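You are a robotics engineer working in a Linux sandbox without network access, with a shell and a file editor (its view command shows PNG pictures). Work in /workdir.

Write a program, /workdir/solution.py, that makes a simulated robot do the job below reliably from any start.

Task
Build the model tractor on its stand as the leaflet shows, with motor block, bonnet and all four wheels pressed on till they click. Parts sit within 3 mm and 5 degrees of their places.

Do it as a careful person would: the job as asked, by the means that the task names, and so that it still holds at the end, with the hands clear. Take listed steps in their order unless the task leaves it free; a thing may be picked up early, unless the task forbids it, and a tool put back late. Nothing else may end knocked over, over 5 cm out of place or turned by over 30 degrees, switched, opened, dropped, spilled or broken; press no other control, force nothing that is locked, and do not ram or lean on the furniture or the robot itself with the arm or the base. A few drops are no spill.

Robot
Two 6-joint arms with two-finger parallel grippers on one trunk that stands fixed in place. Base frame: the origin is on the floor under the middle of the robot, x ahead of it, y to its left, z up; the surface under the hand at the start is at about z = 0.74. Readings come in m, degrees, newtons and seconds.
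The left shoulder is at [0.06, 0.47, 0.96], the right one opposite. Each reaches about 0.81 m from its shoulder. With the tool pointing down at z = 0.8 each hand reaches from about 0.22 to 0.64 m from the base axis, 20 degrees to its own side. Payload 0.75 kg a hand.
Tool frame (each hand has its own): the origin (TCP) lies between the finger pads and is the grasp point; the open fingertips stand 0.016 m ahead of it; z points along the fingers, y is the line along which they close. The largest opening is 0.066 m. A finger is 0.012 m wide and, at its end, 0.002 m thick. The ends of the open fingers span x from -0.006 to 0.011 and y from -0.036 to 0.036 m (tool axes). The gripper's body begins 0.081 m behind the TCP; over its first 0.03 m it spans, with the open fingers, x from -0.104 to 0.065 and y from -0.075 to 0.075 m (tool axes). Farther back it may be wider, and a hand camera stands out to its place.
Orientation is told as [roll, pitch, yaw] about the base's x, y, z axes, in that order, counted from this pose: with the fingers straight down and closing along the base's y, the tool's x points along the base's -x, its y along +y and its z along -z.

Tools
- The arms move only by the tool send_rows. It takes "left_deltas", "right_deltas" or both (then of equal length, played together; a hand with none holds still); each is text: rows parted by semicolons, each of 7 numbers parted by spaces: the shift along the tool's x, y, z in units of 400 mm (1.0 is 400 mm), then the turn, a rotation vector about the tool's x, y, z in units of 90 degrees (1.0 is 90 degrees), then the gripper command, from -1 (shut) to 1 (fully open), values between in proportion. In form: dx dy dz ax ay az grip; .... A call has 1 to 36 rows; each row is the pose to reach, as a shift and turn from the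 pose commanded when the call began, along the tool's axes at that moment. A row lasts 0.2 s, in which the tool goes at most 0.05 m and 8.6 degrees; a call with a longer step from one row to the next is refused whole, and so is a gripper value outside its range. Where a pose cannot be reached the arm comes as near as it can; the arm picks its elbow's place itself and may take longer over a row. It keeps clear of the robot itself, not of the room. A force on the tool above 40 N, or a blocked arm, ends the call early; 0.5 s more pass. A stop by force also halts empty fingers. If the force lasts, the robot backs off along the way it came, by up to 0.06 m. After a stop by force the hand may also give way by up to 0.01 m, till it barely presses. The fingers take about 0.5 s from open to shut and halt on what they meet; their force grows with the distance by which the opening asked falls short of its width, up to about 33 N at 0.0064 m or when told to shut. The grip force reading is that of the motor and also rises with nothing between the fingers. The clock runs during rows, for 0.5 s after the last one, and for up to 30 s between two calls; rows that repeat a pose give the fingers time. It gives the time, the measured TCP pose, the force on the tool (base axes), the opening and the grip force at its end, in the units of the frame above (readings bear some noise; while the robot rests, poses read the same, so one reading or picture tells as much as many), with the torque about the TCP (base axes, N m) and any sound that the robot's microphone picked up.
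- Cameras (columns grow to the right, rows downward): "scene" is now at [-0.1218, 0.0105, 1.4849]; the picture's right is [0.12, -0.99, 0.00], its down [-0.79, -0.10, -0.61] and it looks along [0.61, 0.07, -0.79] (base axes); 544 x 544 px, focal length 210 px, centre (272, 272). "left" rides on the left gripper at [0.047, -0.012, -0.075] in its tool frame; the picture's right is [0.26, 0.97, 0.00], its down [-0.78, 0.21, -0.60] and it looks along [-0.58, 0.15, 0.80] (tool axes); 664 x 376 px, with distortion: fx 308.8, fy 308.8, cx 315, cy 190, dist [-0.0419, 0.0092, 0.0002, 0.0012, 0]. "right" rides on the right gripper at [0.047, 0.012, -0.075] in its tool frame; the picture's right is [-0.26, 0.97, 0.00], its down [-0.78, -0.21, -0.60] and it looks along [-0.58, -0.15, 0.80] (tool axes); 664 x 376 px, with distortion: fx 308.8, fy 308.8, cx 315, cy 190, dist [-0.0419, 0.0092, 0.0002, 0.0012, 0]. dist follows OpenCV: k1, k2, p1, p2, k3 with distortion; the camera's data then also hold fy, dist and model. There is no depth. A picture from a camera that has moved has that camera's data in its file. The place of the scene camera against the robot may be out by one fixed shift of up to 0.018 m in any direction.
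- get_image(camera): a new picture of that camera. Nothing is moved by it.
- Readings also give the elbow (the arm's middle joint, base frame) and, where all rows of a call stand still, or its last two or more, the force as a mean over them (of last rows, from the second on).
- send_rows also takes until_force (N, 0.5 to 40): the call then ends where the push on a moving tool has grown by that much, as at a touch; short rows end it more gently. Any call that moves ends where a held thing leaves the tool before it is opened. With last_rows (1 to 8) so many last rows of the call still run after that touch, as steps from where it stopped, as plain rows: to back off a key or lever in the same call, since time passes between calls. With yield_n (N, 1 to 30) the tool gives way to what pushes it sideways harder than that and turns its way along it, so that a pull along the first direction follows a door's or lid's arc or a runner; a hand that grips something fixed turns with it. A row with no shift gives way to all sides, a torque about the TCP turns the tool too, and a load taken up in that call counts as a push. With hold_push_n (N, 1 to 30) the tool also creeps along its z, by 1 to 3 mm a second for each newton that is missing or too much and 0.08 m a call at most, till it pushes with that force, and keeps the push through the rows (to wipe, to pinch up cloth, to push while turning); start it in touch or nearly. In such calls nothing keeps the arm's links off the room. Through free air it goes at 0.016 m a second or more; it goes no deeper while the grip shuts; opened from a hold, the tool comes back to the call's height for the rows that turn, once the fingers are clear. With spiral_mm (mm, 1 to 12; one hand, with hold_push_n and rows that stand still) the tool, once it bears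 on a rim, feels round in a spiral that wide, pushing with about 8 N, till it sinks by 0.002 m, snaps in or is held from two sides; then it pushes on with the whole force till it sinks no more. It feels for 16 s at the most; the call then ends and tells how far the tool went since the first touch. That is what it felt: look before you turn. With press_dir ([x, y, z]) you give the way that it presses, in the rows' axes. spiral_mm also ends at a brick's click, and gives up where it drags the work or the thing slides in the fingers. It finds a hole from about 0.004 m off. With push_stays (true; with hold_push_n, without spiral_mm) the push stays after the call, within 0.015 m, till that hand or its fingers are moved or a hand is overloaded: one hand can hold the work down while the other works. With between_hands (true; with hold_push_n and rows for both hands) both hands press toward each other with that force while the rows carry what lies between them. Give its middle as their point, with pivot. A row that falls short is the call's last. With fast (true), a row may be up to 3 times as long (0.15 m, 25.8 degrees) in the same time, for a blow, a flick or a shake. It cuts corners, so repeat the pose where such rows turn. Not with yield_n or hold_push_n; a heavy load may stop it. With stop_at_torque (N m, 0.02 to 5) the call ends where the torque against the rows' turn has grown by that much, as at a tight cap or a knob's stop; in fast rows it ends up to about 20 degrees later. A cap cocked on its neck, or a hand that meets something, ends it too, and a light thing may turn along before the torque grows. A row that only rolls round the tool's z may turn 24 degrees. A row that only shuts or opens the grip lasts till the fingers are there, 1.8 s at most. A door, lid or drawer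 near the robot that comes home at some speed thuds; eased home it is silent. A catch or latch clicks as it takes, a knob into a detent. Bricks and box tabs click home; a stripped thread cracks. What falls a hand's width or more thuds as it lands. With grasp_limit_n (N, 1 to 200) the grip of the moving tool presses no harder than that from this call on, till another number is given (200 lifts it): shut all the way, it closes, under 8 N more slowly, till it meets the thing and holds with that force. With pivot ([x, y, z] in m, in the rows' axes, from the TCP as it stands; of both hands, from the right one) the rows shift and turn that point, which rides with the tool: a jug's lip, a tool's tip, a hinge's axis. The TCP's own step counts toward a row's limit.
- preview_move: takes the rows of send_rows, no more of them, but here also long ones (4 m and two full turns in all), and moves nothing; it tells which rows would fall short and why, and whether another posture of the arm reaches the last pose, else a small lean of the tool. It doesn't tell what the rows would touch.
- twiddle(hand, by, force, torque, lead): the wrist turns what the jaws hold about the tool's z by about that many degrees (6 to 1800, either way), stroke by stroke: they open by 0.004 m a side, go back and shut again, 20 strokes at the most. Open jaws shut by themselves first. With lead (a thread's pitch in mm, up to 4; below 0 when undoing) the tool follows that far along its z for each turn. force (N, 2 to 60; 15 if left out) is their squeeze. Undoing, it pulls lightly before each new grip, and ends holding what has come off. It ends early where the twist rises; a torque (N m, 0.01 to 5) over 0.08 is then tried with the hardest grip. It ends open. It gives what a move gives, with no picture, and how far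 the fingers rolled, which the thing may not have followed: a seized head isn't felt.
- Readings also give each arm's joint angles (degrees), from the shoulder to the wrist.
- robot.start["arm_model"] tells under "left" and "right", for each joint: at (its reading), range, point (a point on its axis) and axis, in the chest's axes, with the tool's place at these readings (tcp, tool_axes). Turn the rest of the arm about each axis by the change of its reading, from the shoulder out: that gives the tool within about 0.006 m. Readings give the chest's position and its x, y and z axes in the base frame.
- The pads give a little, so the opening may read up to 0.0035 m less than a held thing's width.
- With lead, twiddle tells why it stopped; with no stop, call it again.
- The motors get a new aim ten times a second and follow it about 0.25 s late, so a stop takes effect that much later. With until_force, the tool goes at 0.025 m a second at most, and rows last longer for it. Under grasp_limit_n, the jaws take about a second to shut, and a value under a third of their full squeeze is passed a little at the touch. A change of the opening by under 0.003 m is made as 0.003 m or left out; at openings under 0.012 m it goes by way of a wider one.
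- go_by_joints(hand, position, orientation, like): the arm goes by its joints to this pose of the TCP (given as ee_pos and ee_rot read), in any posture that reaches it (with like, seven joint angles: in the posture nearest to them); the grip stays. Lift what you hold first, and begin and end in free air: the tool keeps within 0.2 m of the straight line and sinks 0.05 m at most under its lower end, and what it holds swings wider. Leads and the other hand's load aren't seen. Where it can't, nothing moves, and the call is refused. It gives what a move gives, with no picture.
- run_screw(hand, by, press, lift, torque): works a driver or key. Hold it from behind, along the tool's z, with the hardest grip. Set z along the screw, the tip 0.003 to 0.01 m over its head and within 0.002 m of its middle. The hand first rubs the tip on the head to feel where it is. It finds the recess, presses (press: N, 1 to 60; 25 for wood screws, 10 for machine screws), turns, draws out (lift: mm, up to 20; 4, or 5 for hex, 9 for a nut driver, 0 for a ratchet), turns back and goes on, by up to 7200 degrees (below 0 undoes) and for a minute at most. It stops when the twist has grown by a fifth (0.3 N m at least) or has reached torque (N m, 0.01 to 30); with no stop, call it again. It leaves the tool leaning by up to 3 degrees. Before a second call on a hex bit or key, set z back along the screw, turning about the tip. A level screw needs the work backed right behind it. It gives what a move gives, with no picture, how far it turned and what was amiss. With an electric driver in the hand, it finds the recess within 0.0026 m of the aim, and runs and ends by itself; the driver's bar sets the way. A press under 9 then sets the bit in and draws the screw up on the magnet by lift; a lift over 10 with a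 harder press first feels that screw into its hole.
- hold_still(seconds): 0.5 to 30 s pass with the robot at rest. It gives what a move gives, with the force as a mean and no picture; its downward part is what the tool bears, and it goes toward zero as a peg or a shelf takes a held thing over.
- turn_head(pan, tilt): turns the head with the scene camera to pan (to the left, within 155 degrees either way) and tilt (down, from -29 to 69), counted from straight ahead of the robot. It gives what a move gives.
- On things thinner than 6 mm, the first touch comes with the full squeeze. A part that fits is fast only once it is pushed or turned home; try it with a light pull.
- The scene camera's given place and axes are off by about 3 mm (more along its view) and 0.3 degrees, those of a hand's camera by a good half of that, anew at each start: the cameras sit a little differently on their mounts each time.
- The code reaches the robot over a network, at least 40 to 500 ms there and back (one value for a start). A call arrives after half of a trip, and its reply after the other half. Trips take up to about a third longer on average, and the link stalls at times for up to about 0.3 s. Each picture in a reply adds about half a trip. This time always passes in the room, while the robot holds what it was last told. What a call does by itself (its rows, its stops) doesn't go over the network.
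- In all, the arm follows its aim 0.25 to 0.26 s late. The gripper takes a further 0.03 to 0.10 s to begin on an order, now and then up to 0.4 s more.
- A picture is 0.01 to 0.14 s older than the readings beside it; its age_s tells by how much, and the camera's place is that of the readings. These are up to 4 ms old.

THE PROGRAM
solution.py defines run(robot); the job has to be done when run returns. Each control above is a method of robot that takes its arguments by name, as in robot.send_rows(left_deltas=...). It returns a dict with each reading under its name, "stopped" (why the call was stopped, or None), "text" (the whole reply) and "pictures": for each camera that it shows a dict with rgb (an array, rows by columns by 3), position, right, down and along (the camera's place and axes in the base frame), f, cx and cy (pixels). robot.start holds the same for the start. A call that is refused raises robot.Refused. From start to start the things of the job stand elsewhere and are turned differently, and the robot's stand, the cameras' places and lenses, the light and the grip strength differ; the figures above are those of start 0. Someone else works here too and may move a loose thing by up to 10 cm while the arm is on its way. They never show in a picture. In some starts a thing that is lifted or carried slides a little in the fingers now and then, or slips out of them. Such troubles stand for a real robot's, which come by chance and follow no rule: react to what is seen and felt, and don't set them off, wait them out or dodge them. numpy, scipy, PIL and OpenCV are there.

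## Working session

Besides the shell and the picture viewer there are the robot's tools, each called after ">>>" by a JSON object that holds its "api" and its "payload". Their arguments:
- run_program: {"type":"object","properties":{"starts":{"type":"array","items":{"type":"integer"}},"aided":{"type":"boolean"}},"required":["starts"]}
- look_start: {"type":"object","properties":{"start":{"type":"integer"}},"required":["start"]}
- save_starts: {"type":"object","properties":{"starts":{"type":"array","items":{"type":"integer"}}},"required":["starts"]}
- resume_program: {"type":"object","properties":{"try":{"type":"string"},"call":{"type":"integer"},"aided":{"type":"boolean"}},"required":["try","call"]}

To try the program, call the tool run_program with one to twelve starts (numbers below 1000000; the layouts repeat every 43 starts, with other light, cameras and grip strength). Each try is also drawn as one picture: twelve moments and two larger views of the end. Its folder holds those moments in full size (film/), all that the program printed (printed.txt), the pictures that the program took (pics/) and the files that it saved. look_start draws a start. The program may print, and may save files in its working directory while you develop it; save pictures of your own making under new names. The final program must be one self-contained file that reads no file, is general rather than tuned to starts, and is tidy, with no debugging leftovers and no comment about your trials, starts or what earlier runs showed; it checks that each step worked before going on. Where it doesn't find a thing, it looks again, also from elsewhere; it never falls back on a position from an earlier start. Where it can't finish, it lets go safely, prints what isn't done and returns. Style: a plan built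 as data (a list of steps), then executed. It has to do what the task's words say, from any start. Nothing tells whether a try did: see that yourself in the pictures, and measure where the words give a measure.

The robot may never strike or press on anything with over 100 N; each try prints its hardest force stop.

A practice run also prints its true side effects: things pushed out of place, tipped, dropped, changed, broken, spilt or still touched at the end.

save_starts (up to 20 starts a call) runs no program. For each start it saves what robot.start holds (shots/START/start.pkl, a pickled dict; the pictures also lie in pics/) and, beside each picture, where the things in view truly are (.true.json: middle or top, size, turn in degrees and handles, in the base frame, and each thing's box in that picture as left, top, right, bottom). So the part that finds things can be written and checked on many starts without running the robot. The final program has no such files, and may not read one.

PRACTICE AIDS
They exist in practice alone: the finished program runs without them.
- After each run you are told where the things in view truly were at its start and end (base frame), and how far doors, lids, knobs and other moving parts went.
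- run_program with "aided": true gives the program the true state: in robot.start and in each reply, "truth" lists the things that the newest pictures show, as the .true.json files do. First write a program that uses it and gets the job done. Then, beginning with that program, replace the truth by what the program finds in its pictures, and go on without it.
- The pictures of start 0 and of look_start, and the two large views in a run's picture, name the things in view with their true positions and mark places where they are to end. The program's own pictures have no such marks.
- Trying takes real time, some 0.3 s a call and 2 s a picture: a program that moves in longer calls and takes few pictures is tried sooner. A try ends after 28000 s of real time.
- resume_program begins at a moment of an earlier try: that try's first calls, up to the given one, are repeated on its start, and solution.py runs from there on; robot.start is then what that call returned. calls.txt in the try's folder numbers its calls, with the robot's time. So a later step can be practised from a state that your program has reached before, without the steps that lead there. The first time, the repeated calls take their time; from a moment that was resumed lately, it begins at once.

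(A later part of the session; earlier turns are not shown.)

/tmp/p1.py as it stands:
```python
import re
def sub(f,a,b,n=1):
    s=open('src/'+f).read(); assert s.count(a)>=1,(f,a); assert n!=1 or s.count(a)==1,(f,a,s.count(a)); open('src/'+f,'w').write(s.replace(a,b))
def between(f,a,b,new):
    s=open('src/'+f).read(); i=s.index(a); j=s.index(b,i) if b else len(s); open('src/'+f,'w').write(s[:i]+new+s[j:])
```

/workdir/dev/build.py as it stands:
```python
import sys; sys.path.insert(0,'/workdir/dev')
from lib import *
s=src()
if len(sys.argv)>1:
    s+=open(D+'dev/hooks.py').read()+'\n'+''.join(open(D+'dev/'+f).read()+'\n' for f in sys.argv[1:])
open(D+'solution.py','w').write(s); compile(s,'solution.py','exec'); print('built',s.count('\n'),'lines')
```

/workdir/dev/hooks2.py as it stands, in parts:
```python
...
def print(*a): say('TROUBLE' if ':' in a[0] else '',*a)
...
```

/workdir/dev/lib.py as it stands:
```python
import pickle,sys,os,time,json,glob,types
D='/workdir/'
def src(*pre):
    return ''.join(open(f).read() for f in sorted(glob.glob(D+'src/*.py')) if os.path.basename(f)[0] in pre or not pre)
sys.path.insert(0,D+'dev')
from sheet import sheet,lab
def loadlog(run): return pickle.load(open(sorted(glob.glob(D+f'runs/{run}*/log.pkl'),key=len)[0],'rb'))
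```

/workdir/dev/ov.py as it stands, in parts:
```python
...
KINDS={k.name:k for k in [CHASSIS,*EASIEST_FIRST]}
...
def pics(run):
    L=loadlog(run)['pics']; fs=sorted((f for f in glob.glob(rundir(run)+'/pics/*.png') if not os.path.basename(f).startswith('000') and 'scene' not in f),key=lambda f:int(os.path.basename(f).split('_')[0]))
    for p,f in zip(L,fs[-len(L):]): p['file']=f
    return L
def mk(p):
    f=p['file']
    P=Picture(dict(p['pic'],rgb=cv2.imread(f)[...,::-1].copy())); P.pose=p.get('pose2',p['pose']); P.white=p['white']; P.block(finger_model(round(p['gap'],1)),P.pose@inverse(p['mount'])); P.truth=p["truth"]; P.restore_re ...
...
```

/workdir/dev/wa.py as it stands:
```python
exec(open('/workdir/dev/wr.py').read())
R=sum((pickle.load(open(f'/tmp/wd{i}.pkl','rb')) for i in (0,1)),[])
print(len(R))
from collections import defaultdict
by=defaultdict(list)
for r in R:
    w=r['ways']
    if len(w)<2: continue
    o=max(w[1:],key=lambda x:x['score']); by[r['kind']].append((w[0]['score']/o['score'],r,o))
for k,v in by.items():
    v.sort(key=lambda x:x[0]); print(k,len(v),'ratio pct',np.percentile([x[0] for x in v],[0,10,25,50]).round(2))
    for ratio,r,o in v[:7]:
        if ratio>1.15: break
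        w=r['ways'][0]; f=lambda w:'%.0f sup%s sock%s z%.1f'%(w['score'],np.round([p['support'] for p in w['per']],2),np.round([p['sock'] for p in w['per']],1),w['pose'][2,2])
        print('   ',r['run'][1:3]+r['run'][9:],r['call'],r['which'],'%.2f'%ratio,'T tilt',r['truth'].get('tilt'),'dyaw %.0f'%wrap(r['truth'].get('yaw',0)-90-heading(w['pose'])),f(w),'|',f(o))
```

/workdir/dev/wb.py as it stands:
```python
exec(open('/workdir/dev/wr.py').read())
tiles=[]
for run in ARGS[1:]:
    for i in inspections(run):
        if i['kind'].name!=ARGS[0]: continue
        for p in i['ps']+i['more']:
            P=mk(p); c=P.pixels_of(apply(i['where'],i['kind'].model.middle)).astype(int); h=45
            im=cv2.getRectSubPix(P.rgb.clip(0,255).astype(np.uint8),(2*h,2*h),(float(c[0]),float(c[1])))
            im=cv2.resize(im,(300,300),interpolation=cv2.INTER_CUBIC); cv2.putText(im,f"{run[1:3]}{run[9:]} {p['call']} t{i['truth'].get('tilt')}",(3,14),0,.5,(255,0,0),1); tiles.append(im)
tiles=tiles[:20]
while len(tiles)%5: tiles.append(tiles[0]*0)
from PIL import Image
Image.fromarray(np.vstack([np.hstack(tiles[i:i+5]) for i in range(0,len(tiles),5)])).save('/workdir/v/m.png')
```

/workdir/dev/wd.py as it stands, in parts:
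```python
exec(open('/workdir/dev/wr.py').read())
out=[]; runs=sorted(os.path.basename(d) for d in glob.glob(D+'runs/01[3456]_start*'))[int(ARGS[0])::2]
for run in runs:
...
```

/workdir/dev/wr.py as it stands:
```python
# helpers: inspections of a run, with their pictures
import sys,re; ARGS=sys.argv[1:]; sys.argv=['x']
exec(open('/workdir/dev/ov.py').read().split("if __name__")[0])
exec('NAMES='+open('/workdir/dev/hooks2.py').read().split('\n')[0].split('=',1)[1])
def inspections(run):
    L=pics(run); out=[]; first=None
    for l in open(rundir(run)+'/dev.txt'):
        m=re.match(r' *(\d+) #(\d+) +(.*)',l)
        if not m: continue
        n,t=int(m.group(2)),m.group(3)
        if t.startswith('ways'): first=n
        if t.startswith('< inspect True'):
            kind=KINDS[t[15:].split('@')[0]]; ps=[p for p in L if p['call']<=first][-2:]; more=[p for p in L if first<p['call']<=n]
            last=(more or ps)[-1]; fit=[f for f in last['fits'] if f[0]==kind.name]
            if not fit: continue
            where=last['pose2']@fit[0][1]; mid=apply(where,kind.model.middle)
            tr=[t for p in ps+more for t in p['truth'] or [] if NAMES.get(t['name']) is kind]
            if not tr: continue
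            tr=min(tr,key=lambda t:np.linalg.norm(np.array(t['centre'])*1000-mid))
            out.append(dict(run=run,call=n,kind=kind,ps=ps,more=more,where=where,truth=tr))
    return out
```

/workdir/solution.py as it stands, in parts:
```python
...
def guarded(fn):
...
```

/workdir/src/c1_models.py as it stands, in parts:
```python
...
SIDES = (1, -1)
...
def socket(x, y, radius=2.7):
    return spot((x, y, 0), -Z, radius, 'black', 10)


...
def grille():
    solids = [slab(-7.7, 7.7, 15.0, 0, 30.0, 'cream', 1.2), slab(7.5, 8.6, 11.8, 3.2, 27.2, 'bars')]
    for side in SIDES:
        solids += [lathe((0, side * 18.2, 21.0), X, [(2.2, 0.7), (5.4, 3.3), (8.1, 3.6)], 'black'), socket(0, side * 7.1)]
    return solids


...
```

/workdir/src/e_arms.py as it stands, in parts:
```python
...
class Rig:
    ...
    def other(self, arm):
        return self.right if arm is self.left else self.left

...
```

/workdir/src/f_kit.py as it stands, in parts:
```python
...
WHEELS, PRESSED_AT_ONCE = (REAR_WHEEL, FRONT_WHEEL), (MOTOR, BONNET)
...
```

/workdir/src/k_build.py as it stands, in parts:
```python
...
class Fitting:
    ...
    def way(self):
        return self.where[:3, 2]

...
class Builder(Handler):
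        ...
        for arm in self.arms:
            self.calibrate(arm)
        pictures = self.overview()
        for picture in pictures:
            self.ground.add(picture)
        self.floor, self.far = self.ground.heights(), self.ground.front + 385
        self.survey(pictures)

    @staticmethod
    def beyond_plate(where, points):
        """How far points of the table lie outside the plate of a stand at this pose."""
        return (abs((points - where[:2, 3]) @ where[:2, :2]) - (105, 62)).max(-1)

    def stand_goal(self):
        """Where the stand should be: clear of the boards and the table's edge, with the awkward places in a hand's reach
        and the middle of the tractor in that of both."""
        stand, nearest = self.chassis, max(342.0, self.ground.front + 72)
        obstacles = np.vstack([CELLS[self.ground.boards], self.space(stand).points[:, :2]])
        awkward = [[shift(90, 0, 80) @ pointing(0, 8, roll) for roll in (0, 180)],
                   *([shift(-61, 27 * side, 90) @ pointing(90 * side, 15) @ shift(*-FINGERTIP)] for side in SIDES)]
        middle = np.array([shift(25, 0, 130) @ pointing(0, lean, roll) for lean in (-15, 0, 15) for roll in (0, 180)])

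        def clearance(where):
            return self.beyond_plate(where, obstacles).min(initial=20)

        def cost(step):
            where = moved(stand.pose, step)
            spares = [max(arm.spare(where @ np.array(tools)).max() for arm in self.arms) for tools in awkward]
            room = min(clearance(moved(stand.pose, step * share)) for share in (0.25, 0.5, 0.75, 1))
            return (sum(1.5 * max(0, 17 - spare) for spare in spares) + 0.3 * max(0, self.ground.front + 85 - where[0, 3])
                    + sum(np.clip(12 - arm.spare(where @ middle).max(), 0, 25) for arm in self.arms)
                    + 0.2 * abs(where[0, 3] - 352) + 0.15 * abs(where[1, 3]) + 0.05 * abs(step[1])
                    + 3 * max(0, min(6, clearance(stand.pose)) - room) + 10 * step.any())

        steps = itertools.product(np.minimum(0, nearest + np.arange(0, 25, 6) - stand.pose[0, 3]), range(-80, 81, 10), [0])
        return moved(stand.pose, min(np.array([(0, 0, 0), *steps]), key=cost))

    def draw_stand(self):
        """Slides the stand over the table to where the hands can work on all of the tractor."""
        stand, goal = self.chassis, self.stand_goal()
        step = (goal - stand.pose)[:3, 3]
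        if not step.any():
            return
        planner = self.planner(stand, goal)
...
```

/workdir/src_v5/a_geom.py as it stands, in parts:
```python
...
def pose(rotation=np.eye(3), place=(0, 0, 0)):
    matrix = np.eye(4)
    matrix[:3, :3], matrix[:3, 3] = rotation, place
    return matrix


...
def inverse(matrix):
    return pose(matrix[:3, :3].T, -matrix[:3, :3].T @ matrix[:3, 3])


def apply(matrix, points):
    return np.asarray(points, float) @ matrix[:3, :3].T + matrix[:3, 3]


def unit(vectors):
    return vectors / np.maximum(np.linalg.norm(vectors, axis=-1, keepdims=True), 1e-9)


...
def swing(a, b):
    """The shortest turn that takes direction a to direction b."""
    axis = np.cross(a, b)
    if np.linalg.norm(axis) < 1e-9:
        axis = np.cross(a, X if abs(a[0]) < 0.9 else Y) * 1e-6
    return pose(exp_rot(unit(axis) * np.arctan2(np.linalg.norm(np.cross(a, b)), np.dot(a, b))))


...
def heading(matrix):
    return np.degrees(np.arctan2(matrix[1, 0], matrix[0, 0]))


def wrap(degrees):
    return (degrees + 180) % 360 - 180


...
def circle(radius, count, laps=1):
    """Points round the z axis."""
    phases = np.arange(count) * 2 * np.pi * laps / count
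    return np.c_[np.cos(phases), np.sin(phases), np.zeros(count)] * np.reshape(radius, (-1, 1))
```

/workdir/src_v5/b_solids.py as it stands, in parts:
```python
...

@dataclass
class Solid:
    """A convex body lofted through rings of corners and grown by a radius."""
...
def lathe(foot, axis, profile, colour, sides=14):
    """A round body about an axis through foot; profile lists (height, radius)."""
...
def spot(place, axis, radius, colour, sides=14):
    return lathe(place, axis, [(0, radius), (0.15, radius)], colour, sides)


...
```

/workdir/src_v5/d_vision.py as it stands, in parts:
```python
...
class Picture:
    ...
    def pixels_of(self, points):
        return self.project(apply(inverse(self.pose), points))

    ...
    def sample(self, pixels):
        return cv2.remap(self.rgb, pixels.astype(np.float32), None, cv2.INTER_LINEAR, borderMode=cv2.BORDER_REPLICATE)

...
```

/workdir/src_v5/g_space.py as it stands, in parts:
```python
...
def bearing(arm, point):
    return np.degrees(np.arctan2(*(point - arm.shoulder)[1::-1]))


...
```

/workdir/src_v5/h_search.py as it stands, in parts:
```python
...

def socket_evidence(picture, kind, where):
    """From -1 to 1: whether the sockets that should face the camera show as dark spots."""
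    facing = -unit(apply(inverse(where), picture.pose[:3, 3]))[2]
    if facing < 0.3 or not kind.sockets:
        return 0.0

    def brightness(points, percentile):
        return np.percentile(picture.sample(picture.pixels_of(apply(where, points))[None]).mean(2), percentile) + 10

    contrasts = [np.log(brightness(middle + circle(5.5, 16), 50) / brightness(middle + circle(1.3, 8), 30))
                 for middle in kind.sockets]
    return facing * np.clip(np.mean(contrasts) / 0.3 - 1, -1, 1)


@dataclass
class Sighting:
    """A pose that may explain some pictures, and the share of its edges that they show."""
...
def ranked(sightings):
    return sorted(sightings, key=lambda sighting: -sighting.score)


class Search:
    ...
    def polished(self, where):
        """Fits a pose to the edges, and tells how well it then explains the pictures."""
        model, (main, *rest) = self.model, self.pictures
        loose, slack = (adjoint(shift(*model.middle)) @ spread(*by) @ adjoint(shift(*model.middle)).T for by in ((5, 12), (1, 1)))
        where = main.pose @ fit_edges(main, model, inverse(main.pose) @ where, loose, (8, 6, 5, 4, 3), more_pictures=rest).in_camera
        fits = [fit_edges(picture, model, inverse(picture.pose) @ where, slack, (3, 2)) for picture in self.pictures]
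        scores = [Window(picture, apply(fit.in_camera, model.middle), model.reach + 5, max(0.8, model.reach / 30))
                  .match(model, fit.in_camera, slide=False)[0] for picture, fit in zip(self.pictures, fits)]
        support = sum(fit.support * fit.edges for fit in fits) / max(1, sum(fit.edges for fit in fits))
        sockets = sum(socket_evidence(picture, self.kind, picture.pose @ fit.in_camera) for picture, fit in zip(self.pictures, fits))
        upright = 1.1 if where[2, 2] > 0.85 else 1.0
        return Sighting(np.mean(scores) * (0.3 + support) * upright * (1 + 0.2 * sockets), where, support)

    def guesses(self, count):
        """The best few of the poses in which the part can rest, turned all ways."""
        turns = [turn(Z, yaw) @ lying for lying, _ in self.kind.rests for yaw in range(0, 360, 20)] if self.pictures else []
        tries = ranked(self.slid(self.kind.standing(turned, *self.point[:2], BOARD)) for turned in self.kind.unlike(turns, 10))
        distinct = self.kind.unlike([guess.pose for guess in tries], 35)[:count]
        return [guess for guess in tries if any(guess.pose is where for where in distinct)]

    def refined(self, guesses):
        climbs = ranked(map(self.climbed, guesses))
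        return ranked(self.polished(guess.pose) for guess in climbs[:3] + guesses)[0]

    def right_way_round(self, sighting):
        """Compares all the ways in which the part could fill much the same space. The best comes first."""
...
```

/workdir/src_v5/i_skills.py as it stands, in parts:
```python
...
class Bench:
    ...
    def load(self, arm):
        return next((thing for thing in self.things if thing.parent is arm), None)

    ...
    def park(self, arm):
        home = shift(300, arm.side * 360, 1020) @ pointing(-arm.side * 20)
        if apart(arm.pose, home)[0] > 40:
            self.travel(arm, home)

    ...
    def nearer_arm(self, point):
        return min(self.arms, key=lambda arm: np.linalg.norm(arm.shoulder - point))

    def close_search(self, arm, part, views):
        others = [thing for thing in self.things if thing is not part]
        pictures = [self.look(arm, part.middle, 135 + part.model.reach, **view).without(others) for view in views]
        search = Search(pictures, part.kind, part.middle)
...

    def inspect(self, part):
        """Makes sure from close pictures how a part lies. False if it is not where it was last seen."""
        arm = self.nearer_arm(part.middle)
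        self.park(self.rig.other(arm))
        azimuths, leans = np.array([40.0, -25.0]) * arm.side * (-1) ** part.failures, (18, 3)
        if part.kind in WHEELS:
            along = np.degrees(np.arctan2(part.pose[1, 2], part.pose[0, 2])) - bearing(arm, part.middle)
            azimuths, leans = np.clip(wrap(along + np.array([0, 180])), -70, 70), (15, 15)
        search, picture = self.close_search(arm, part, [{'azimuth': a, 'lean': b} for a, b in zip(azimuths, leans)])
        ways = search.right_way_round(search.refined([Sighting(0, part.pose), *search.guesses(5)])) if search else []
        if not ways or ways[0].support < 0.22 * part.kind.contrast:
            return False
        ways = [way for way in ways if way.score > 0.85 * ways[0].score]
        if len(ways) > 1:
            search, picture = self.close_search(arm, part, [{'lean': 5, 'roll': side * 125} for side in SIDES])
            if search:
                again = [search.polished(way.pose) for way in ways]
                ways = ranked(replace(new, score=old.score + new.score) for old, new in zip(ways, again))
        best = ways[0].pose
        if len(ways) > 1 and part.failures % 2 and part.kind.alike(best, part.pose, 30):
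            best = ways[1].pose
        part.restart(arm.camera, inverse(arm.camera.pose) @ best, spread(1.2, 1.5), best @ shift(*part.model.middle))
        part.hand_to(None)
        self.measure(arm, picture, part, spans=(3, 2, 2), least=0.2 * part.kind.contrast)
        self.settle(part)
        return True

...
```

```bash
cd /workdir && cat > dev/we.py <<'EOF'
import pickle,numpy as np
from collections import defaultdict
R=pickle.load(open('/tmp/wc.pkl','rb'))
WRONG={('015_start0',391),('015_start0',423),('015_start26',247),('015_start28',267),('016_start0',88),('016_start0',156)}
for name,ev in (('old',lambda p:p['sock']),('new',lambda p:min(1,2*p['facing'])*np.clip(p['c']/.12-1,-1,1) if 'c' in p else 0),('new2',lambda p:min(.8,2*p['facing'])*np.clip(p['c']/.14-1,-1,1) if 'c' in p else 0)):
    by=defaultdict(list); wr=[]
    for r in R:
        s=[w['score']/(1+.2*sum(p['sock'] for p in w['per']))*(1+.2*sum(ev(p) for p in w['per'])) for w in r['ways']]
        if len(s)<2: continue
        if (r['run'],r['call']) in WRONG: wr.append('%s %.2f'%(r['kind'][:3],s[0]/max(s[1:])))
        else: by[r['kind']].append(s[0]/max(s[1:]))
    print(name,wr)
    for k,v in by.items(): print('  ',k,np.sort(v)[:8].round(2),np.median(v).round(2))
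EOF
python3 dev/we.py
```

```text
old ['rea 0.86', 'rea 0.82', 'rea 0.87', 'rea 0.81', 'bon 0.83', 'bon 0.89', 'bal 1.10', 'bal 1.07', 'bal 1.17', 'bon 0.93', 'bon 0.92']
   motor block [1.22 1.32 1.32 1.32 1.32 1.38 1.42 1.43] 2.22
   grille [1.01 1.06 1.09 1.12 1.13 1.13 1.24 1.27] 1.47
   dash [1.29 1.29 1.33 1.53 1.53 1.53 1.57 1.57] 1.73
   bonnet [1.07 1.07 1.09 1.09 1.09 1.1  1.1  1.1 ] 1.15
   rear wheel [0.96 1.   1.01 1.07 1.09 1.09 1.1  1.11] 1.27
   front wheel [1.05 1.09 1.09 1.1  1.15 1.16 1.2  1.2 ] 1.29
   ballast [1.13 1.16 1.18 1.19 1.2  1.2  1.2  1.21] 1.24
   seat [1.63 1.64 1.73 1.84 1.87 1.95 1.96 1.97] 2.06
new ['rea 0.78', 'rea 0.79', 'rea 0.79', 'rea 0.78', 'bon 0.83', 'bon 0.89', 'bal 0.96', 'bal 1.07', 'bal 1.05', 'bon 0.93', 'bon 0.92']
   motor block [1.22 1.32 1.32 1.32 1.32 1.38 1.42 1.43] 2.22
   grille [0.9  1.06 1.12 1.13 1.18 1.24 1.27 1.28] 1.47
   dash [1.29 1.29 1.33 1.53 1.53 1.53 1.54 1.56] 1.73
   bonnet [1.07 1.07 1.09 1.09 1.09 1.1  1.1  1.1 ] 1.15
   rear wheel [1.   1.01 1.15 1.18 1.22 1.25 1.26 1.27] 1.51
   front wheel [1.16 1.32 1.34 1.34 1.35 1.35 1.44 1.45] 1.52
   ballast [1.13 1.13 1.18 1.19 1.2  1.2  1.23 1.24] 1.27
   seat [1.63 1.64 1.73 1.84 1.87 1.95 1.96 1.97] 2.06
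new2 ['rea 0.83', 'rea 0.84', 'rea 0.84', 'rea 0.83', 'bon 0.83', 'bon 0.89', 'bal 0.97', 'bal 1.07', 'bal 1.09', 'bon 0.93', 'bon 0.92']
   motor block [1.22 1.32 1.32 1.32 1.32 1.38 1.42 1.43] 2.22
   grille [0.95 1.06 1.11 1.12 1.16 1.24 1.27 1.28] 1.47
   dash [1.29 1.29 1.33 1.53 1.56 1.57 1.57 1.59] 1.73
   bonnet [1.07 1.07 1.09 1.09 1.09 1.1  1.1  1.1 ] 1.15
   rear wheel [1.   1.01 1.15 1.17 1.17 1.18 1.19 1.2 ] 1.39
   front wheel [1.16 1.32 1.34 1.34 1.35 1.35 1.38 1.38] 1.4
   ballast [1.13 1.18 1.18 1.19 1.2  1.2  1.23 1.24] 1.27
   seat [1.63 1.64 1.73 1.84 1.87 1.95 1.96 1.97] 2.06
```

```bash
cd /workdir && sed -i 's/^            im=cv2.getRectSubPix/            P.rgb=P.rgb.copy()\n            if unit(apply(inverse(i["where"]),P.pose[:3,3]))[2]<-.2:\n                for s in i["kind"].sockets: u,v=P.pixels_of(apply(i["where"],s)).round().astype(int); P.rgb[v,u]=(255,0,0)\n            im=cv2.getRectSubPix/' dev/wb.py && python3 dev/wb.py grille 016_start5 016_start7 015_start5
```

```text
(no output)
```

View /workdir/v/m.png

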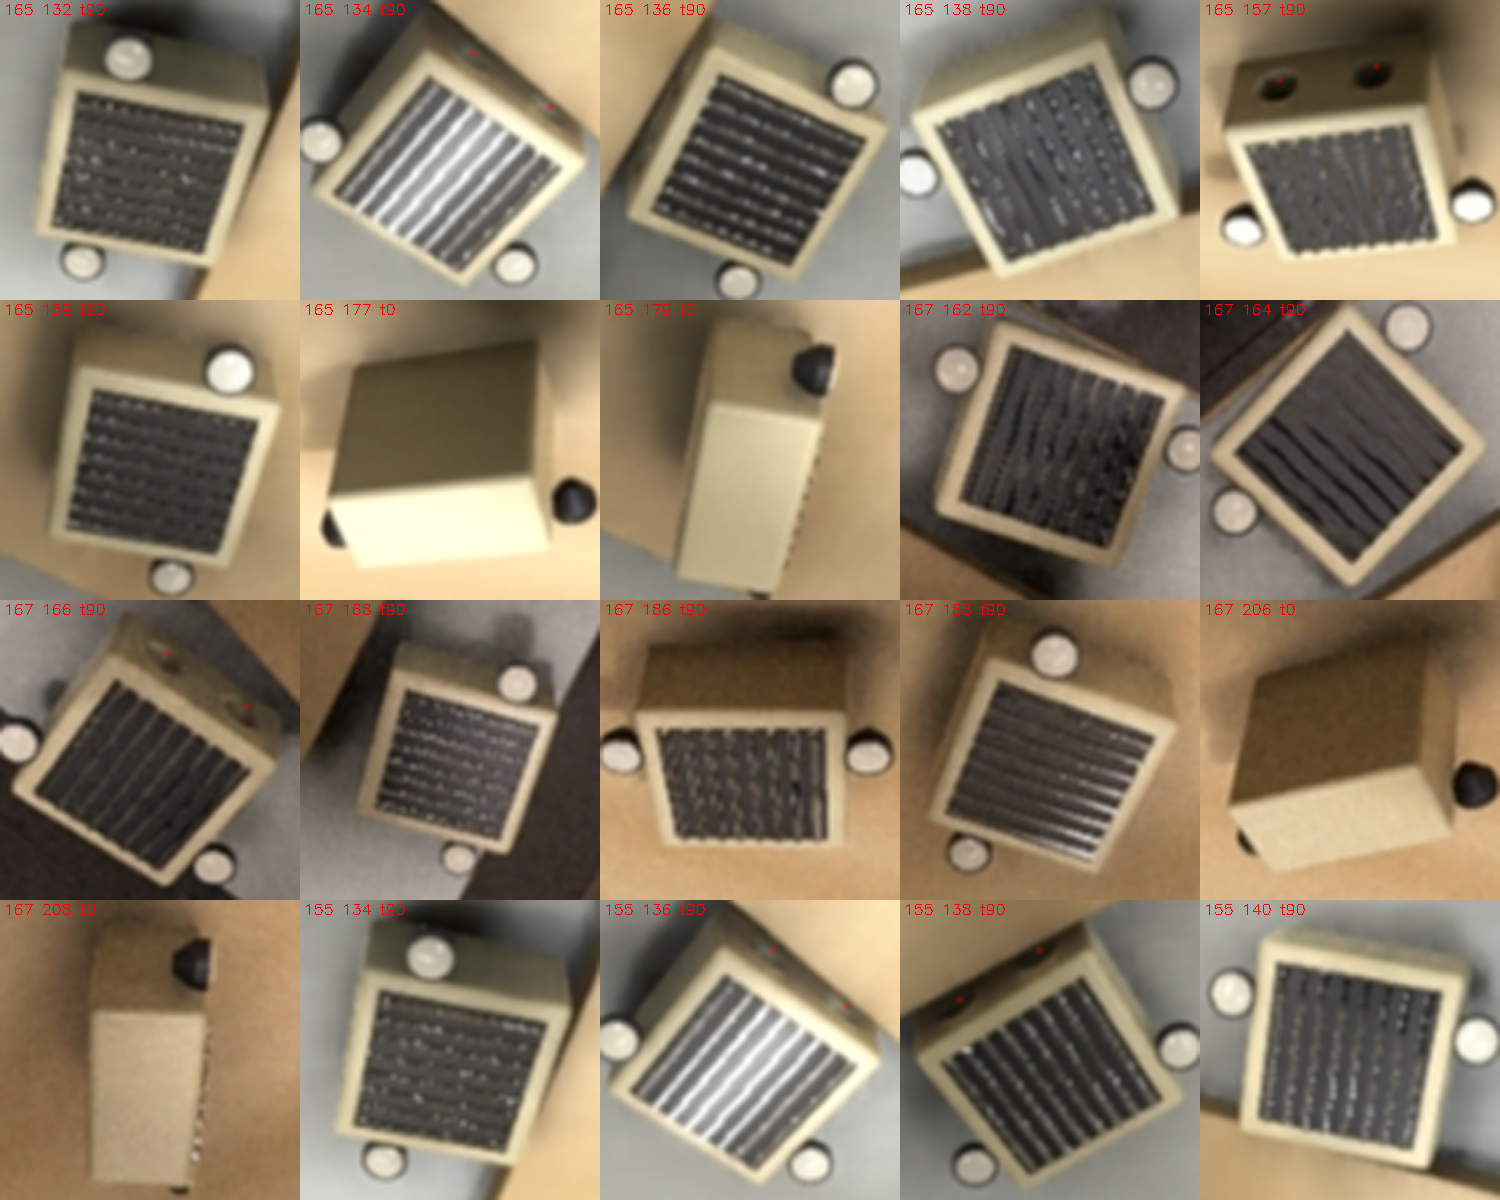

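```bash
cd /workdir && cat > /tmp/e2.py <<'EOF'
exec(open('/tmp/p1.py').read())
sub('c1_models.py','''        solids += [lathe((0, side * 18.2, 21.0), X, [(2.2, 0.7), (5.4, 3.3), (8.1, 3.6)], 'black'), socket(0, side * 7.1)]''',
'''        solids += [lathe((0, side * 18.2, 21.0), X, [(2.2, 0.7), (5.4, 3.3), (8.1, 3.6)], 'black'),
                   spot((8.1, side * 18.2, 21.0), X, 3.0, 'cream'), socket(0, side * 7.1)]''')
between('h_search.py','def socket_evidence','@dataclass\nclass Sighting','''def socket_evidence(picture, kind, where):
    """From -1 to 1: whether the sockets that should face the camera show as dark spots, not as nothing or as grooves."""
    facing = -unit(apply(inverse(where), picture.pose[:3, 3]))[2]
    if facing < 0.3 or not kind.sockets:
        return 0.0
    slips = np.array(list(itertools.product((-2, -1, 0, 1, 2), (-2, -1, 0, 1, 2), [0])))
    middles = slips[:, None] + np.array(kind.sockets)
    patches = middles[:, :, None, None] + np.vstack([0 * X, circle(5.2, 4)])[:, None] + circle(1.2, 8)
    rgb = picture.sample(picture.pixels_of(apply(where, patches.reshape(-1, 8, 3))))
    middle, *around = np.log(np.percentile(rgb.mean(2), 30, axis=1) + 10).reshape(patches.shape[:3]).T
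    contrast = (np.minimum(around[0] + around[2], around[1] + around[3]) / 2 - middle).mean(0).max()
    return min(1, 4 * facing - 1) * np.clip(contrast / 0.13 - 1, -1, 1)


''')
sub('h_search.py','''        upright = 1.1 if where[2, 2] > 0.85 else 1.0''','''        upright = 1.1 if where[2, 2] > 0.85 and self.kind not in WHEELS else 1.0''')
between('i_skills.py','    def inspect(self, part):','        best = ways[0].pose','''    @staticmethod
    def socket_views(arm, part, poses):
        """The two directions from which the sockets of a part on its side would show, whichever way round it lies."""
        for where in poses:
            if abs(where[2, 2]) < 0.5:
                sights = wrap(heading(swing(X, where[:3, 2])) - bearing(arm, part.middle) + np.array([0, 180])).clip(-165, 165)
                return [{'azimuth': azimuth, 'lean': 15 * np.cos(np.radians(azimuth - sight)), 'roll': azimuth - sight}
                        for azimuth, sight in zip(sights.clip(-70, 70), sights)]
        return []

    def inspect(self, part):
        """Makes sure from close pictures how a part lies. False if it is not where it was last seen."""
        arm = self.nearer_arm(part.middle)
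        self.park(self.rig.other(arm))
        side = arm.side * (-1) ** part.failures
        views = self.socket_views(arm, part, [part.pose] * (part.kind in WHEELS))
        search, picture = self.close_search(arm, part, views or [{'azimuth': 40 * side, 'lean': 18}, {'azimuth': -25 * side, 'lean': 3}])
        ways = search.right_way_round(search.refined([Sighting(0, part.pose), *search.guesses(5)])) if search else []
        if not ways or ways[0].support < 0.22 * part.kind.contrast:
            return False
        ways = [way for way in ways if way.score > (0.7 if part.failures else 0.85) * ways[0].score]
        if len(ways) > 1:
            views = self.socket_views(arm, part, [way.pose for way in ways])
            search, picture = self.close_search(arm, part, views or [{'lean': 5, 'roll': side * 125} for side in SIDES])
            if search:
                again = [search.polished(way.pose) for way in ways]
                ways = ranked(replace(new, score=old.score + new.score) for old, new in zip(ways, again))
''')
EOF
python3 /tmp/e2.py; grep -n "def spot" -A6 src/b_solids.py; grep -n "def apply" -A4 src/a_geom.py; grep -n "def circle" -A6 src/a_geom.py; sed -n '/best = ways\[0\].pose/,/return True/p' src/i_skills.py
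sed -i "s/glob.glob(D+'runs\/01\[3456\]_start\*')/glob.glob(D+'runs\/01[56]_start*')/" dev/wd.py
export OMP_NUM_THREADS=1 OPENBLAS_NUM_THREADS=1; python3 dev/wd.py 0 > /tmp/wd0.log 2>&1 & python3 dev/wd.py 1 > /tmp/wd1.log 2>&1; wait; cat /tmp/wd?.log; python3 dev/wa.py
```

```text
47:def spot(place, axis, radius, colour, sides=14):
48-    return lathe(place, axis, [(0, radius), (0.15, radius)], colour, sides)
49-
50-
51-class Model:
52-    """Solids made ready for ray casting and for finding their visible edges."""
53-
46:def apply(matrix, points):
47-    return np.asarray(points, float) @ matrix[:3, :3].T + matrix[:3, 3]
48-
49-
50-def unit(vectors):
109:def circle(radius, count, laps=1):
110-    """Points round the z axis."""
111-    phases = np.arange(count) * 2 * np.pi * laps / count
112-    return np.c_[np.cos(phases), np.sin(phases), np.zeros(count)] * np.reshape(radius, (-1, 1))
        best = ways[0].pose
        if len(ways) > 1 and part.failures % 2 and part.kind.alike(best, part.pose, 30):
            best = ways[1].pose
        part.restart(arm.camera, inverse(arm.camera.pose) @ best, spread(1.2, 1.5), best @ shift(*part.model.middle))
        part.hand_to(None)
        self.measure(arm, picture, part, spans=(3, 2, 2), least=0.2 * part.kind.contrast)
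        self.settle(part)
        return True
done
done
208
motor block 41 ratio pct [1.3 1.4 1.6 2.1]
grille 27 ratio pct [1.2 1.3 1.3 1.4]
dash 17 ratio pct [1.1 1.3 1.4 1.6]
bonnet 32 ratio pct [0.8 0.9 1.1 1.1]
    1528 267 ps 0.83 T tilt 0 dyaw 180 6357 sup[0.4 0.2] sock[0. 0.] z1.0 | 7695 sup[0.4 0.4] sock[0. 0.] z1.0
    1528 267 more 0.89 T tilt 0 dyaw 180 5899 sup[0.3 0.4] sock[0. 0.] z1.0 | 6616 sup[0.3 0.4] sock[0. 0.] z1.0
    1526 247 more 0.92 T tilt 0 dyaw 177 8231 sup[0.4 0.5] sock[0. 0.] z1.0 | 8955 sup[0.5 0.5] sock[0. 0.] z1.0
    1526 247 ps 0.93 T tilt 0 dyaw -176 6202 sup[0.3 0.3] sock[0. 0.] z1.0 | 6704 sup[0.4 0.3] sock[0. 0.] z1.0
    154 310 more 1.07 T tilt 0 dyaw -0 7806 sup[0.5 0.4] sock[0. 0.] z1.0 | 7306 sup[0.4 0.4] sock[0. 0.] z1.0
    1526 227 more 1.07 T tilt 0 dyaw -1 8777 sup[0.5 0.5] sock[0. 0.] z1.0 | 8214 sup[0.5 0.4] sock[0. 0.] z1.0
    159 202 more 1.09 T tilt 0 dyaw -0 6815 sup[0.3 0.5] sock[0. 0.] z1.0 | 6256 sup[0.3 0.4] sock[0. 0.] z1.0
rear wheel 43 ratio pct [0.7 1.1 1.4 1.5]
    150 423 more 0.71 T tilt 180 dyaw -171 8870 sup[0.5 0.5] sock[0. 0.] z1.0 | 12523 sup[0.5 0.5] sock[1. 1.] z-1.0
    150 391 ps 0.71 T tilt 180 dyaw -141 8947 sup[0.5 0.4] sock[0. 0.] z1.0 | 12607 sup[0.5 0.4] sock[1. 1.] z-1.0
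    150 391 more 0.72 T tilt 180 dyaw -140 9484 sup[0.5 0.5] sock[0. 0.] z1.0 | 13211 sup[0.5 0.5] sock[1. 1.] z-1.0
    150 423 ps 0.72 T tilt 180 dyaw -172 8628 sup[0.4 0.4] sock[0. 0.] z1.0 | 12010 sup[0.4 0.4] sock[1. 1.] z-1.0
    150 356 more 1.00 T tilt 92 dyaw 113 5191 sup[0.5 0.5] sock[0. 0.] z-0.0 | 5211 sup[0.5 0.5] sock[0. 0.] z0.0
front wheel 16 ratio pct [1.4 1.4 1.5 1.5]
ballast 12 ratio pct [1.  1.1 1.1 1.3]
    160 88 ps 0.99 T tilt 90 dyaw -179 3474 sup[0.5 0.6] sock[0. 0.] z1.0 | 3523 sup[0.4 0.6] sock[0.  0.7] z0.0
    160 156 ps 1.06 T tilt 90 dyaw -1 3343 sup[0.6 0.4] sock[0. 0.] z1.0 | 3141 sup[0.6 0.4] sock[0.  0.4] z0.0
    160 88 more 1.07 T tilt 90 dyaw 180 3395 sup[0.4 0.6] sock[0. 0.] z1.0 | 3174 sup[0.4 0.7] sock[0. 0.] z0.0
    168 82 ps 1.09 T tilt 21 dyaw 177 3352 sup[0.5 0.4] sock[0. 0.] z0.9 | 3068 sup[0.4 0.4] sock[0.6 0.8] z-0.9
seat 5 ratio pct [1.8 2.  2.3 2.3]
```

```bash
cd /workdir && cat > dev/wc.py <<'EOF'
exec(open('/workdir/dev/wr.py').read())
R=sum((pickle.load(open(f'/tmp/wd{i}.pkl','rb')) for i in (0,1)),[])
from collections import defaultdict
def contrasts(picture,kind,where):
    out=[]
    for steps,rad in (((-2,-1,0,1,2),5.2),((-1.3,0,1.3),5.2),((-2,-1,0,1,2),4.6)):
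        slips = np.array(list(itertools.product(steps, steps, [0])))
        middles = slips[:, None] + np.array(kind.sockets)
        patches = middles[:, :, None, None] + np.vstack([0 * X, circle(rad, 4)])[:, None] + circle(1.2, 8)
        rgb = picture.sample(picture.pixels_of(apply(where, patches.reshape(-1, 8, 3))))
        for pc in (30,50):
            middle, *around = np.log(np.percentile(rgb.mean(2), pc, axis=1) + 10).reshape(patches.shape[:3]).T
            out+=[(np.minimum(around[0] + around[2], around[1] + around[3]) / 2 - middle).mean(0).max(),(np.min(around,0)-middle).mean(0).max()]
    return out
WRONG={('015_start0',391):1,('015_start0',423):1,('015_start26',247):9,('015_start28',267):9,('016_start0',88):None,('016_start0',156):None}
cache={}; st=defaultdict(list)
for r in R:
    k=KINDS[r['kind']]
    if not k.sockets: continue
    if cache.get('run')!=r['run']: cache={'run':r['run'],'L':{p['call']:p for p in pics(r['run'])}}
    for j,w in enumerate(r['ways']):
        for p in w['per']:
            if p['pic'] not in cache: cache[p['pic']]=mk(cache['L'][p['pic']])
            P=cache[p['pic']]; where=P.pose@p['inc']; facing=-unit(apply(inverse(where),P.pose[:3,3]))[2]
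            if facing<.3: continue
            c=contrasts(P,k,where); right=WRONG.get((r['run'],r['call']),0)
            if right is None:
                if abs(w['pose'][2,2])<.5: print(r['run'],r['call'],r['which'],j,'facing %.2f'%facing,*['%.2f'%x for x in c])
            else: st[k.name,j==right].append(c)
for k in sorted(st):
    for pc in ((0,20) if k[1] else (95,100)): print(k,len(st[k]),pc,*['%.2f'%x for x in np.percentile(st[k],pc,axis=0)])
EOF
export OMP_NUM_THREADS=1 OPENBLAS_NUM_THREADS=1; python3 dev/wc.py
```

```text
016_start0 88 ps 2 facing 0.42 0.31 0.18 0.23 0.11 0.31 0.18 0.21 0.09 0.28 0.18 0.22 0.11
016_start0 88 more 3 facing 0.32 0.11 0.04 0.14 0.03 0.11 0.03 0.11 0.03 0.21 0.08 0.12 -0.01
016_start0 156 ps 3 facing 0.43 0.21 0.15 0.17 0.11 0.19 0.12 0.18 0.14 0.21 0.17 0.18 0.15
('ballast', False) 29 95 0.22 0.07 0.12 0.06 0.17 0.04 0.11 0.01 0.20 0.07 0.11 0.01
('ballast', False) 29 100 0.24 0.17 0.22 0.13 0.24 0.06 0.13 0.08 0.30 0.10 0.14 0.02
('bonnet', False) 128 95 0.12 0.02 0.08 0.01 0.04 -0.01 0.03 -0.01 0.10 0.00 0.09 0.01
('bonnet', False) 128 100 0.20 0.14 0.19 0.14 0.16 0.09 0.17 0.09 0.18 0.12 0.17 0.11
('dash', False) 97 95 0.21 0.10 0.17 0.10 0.13 0.06 0.14 0.02 0.20 0.12 0.16 0.07
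('dash', False) 97 100 0.82 0.62 0.78 0.56 0.85 0.61 0.78 0.56 0.79 0.57 0.77 0.52
('dash', True) 1 0 0.85 0.65 0.80 0.57 0.86 0.63 0.76 0.55 0.82 0.61 0.79 0.53
('dash', True) 1 20 0.85 0.65 0.80 0.57 0.86 0.63 0.76 0.55 0.82 0.61 0.79 0.53
('front wheel', False) 17 95 -0.10 -0.19 -0.10 -0.16 -0.20 -0.24 -0.14 -0.20 -0.10 -0.17 -0.08 -0.15
('front wheel', False) 17 100 -0.06 -0.14 -0.08 -0.11 -0.20 -0.23 -0.12 -0.14 -0.08 -0.09 -0.06 -0.08
('front wheel', True) 15 0 0.43 0.41 0.39 0.36 0.42 0.41 0.39 0.36 0.42 0.38 0.38 0.35
('front wheel', True) 15 20 0.58 0.54 0.51 0.47 0.55 0.53 0.52 0.49 0.56 0.51 0.50 0.49
('grille', False) 119 95 0.18 0.01 0.17 0.00 0.06 -0.01 0.06 -0.00 0.17 0.00 0.18 0.02
('grille', False) 119 100 1.11 0.94 0.98 0.84 0.98 0.82 1.01 0.86 1.06 0.93 0.97 0.87
('grille', True) 7 0 0.11 -0.08 0.17 -0.04 -0.05 -0.18 0.04 -0.11 0.12 -0.05 0.17 0.01
('grille', True) 7 20 0.15 -0.03 0.19 0.00 0.06 -0.08 0.05 -0.09 0.15 -0.01 0.18 0.02
('motor block', False) 227 95 0.76 0.69 0.69 0.66 0.68 0.61 0.64 0.61 0.74 0.63 0.67 0.62
('motor block', False) 227 100 2.09 1.83 1.96 1.88 1.94 1.75 1.98 1.86 1.89 1.54 1.85 1.66
('motor block', True) 19 0 0.22 0.14 0.16 0.09 0.16 0.09 0.11 0.04 0.17 0.13 0.13 0.06
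('motor block', True) 19 20 0.33 0.28 0.27 0.22 0.26 0.21 0.25 0.20 0.28 0.17 0.24 0.20
('rear wheel', False) 31 95 -0.04 -0.08 -0.02 -0.04 -0.09 -0.14 -0.06 -0.08 -0.03 -0.05 -0.00 -0.02
('rear wheel', False) 31 100 -0.03 -0.06 -0.01 -0.02 -0.05 -0.12 -0.05 -0.07 -0.01 -0.03 0.00 -0.01
('rear wheel', True) 53 0 0.26 0.10 0.26 0.08 0.27 0.07 0.26 0.09 0.24 0.08 0.22 0.06
('rear wheel', True) 53 20 0.70 0.68 0.67 0.65 0.65 0.61 0.62 0.59 0.64 0.56 0.66 0.61
```

```bash
cd /workdir && cat > /tmp/e3.py <<'EOF'
exec(open('/tmp/p1.py').read())
sub('h_search.py','circle(5.2, 4)','circle(4.6, 4)')
between('h_search.py','    middle, *around = np.log','\n\n@dataclass\nclass Sighting','''    middle, *around = np.log(np.median(rgb.mean(2), axis=1) + 10).reshape(patches.shape[:3]).T
    contrast = (np.percentile(around, 10, axis=0) - middle).mean(0).max()
    return min(1, 4 * facing - 1) * np.clip(contrast / 0.07 - 1, -1, 1)
''')
EOF
python3 /tmp/e3.py; export OMP_NUM_THREADS=1 OPENBLAS_NUM_THREADS=1; python3 dev/wd.py 0 > /tmp/wd0.log 2>&1 & python3 dev/wd.py 1 > /tmp/wd1.log 2>&1; wait; cat /tmp/wd?.log; python3 dev/wa.py | cut -c1-150
```

```text
done
done
208
motor block 41 ratio pct [1.3 1.4 1.6 2.1]
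grille 27 ratio pct [1.2 1.3 1.3 1.4]
dash 17 ratio pct [1.3 1.3 1.5 1.8]
bonnet 32 ratio pct [0.8 0.9 1.1 1.1]
    1528 267 ps 0.83 T tilt 0 dyaw 180 6357 sup[0.4 0.2] sock[0. 0.] z1.0 | 7695 sup[0.4 0.4] sock[0. 0.] z1.0
    1528 267 more 0.89 T tilt 0 dyaw 180 5899 sup[0.3 0.4] sock[0. 0.] z1.0 | 6616 sup[0.3 0.4] sock[0. 0.] z1.0
    1526 247 more 0.92 T tilt 0 dyaw 177 8231 sup[0.4 0.5] sock[0. 0.] z1.0 | 8955 sup[0.5 0.5] sock[0. 0.] z1.0
    1526 247 ps 0.93 T tilt 0 dyaw -176 6202 sup[0.3 0.3] sock[0. 0.] z1.0 | 6704 sup[0.4 0.3] sock[0. 0.] z1.0
    154 310 more 1.07 T tilt 0 dyaw -0 7806 sup[0.5 0.4] sock[0. 0.] z1.0 | 7306 sup[0.4 0.4] sock[0. 0.] z1.0
    1526 227 more 1.07 T tilt 0 dyaw -1 8777 sup[0.5 0.5] sock[0. 0.] z1.0 | 8214 sup[0.5 0.4] sock[0. 0.] z1.0
    159 202 more 1.09 T tilt 0 dyaw -0 6815 sup[0.3 0.5] sock[0. 0.] z1.0 | 6256 sup[0.3 0.4] sock[0. 0.] z1.0
rear wheel 43 ratio pct [0.7 1.  1.4 1.5]
    150 423 more 0.71 T tilt 180 dyaw -171 8870 sup[0.5 0.5] sock[0. 0.] z1.0 | 12523 sup[0.5 0.5] sock[1. 1.] z-1.0
    150 391 ps 0.71 T tilt 180 dyaw -141 8947 sup[0.5 0.4] sock[0. 0.] z1.0 | 12607 sup[0.5 0.4] sock[1. 1.] z-1.0
    150 391 more 0.72 T tilt 180 dyaw -140 9484 sup[0.5 0.5] sock[0. 0.] z1.0 | 13211 sup[0.5 0.5] sock[1. 1.] z-1.0
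    150 423 ps 0.72 T tilt 180 dyaw -172 8628 sup[0.4 0.4] sock[0. 0.] z1.0 | 12010 sup[0.4 0.4] sock[1. 1.] z-1.0
    150 356 more 1.00 T tilt 92 dyaw 113 5191 sup[0.5 0.5] sock[0. 0.] z-0.0 | 5211 sup[0.5 0.5] sock[0. 0.] z0.0
front wheel 16 ratio pct [1.4 1.4 1.5 1.5]
ballast 12 ratio pct [1.  1.  1.2 1.3]
    160 88 ps 1.00 T tilt 90 dyaw -179 3474 sup[0.5 0.6] sock[0. 0.] z1.0 | 3470 sup[0.4 0.6] sock[0.  0.6] z0.0
    160 156 ps 1.01 T tilt 90 dyaw -1 3343 sup[0.6 0.4] sock[0. 0.] z1.0 | 3310 sup[0.6 0.4] sock[0.  0.7] z0.0
    160 88 more 1.07 T tilt 90 dyaw 180 3395 sup[0.4 0.6] sock[0. 0.] z1.0 | 3174 sup[0.4 0.7] sock[0. 0.] z0.0
seat 5 ratio pct [1.8 2.  2.3 2.3]
```

```bash
cd /workdir && cp -r src src_v6 && cat > dev/x8.py <<'EOF'
ATTEMPTS=4
CAP=2900
run=guarded(dev_run)
EOF
python3 dev/build.py hooks2.py x8.py && python3 -c "
import ast;ast.parse(open('solution.py').read())" && python3 -m pyflakes solution.py 2>&1 | head
```

```text
built 2795 lines
python3.13: No module named pyflakes
```

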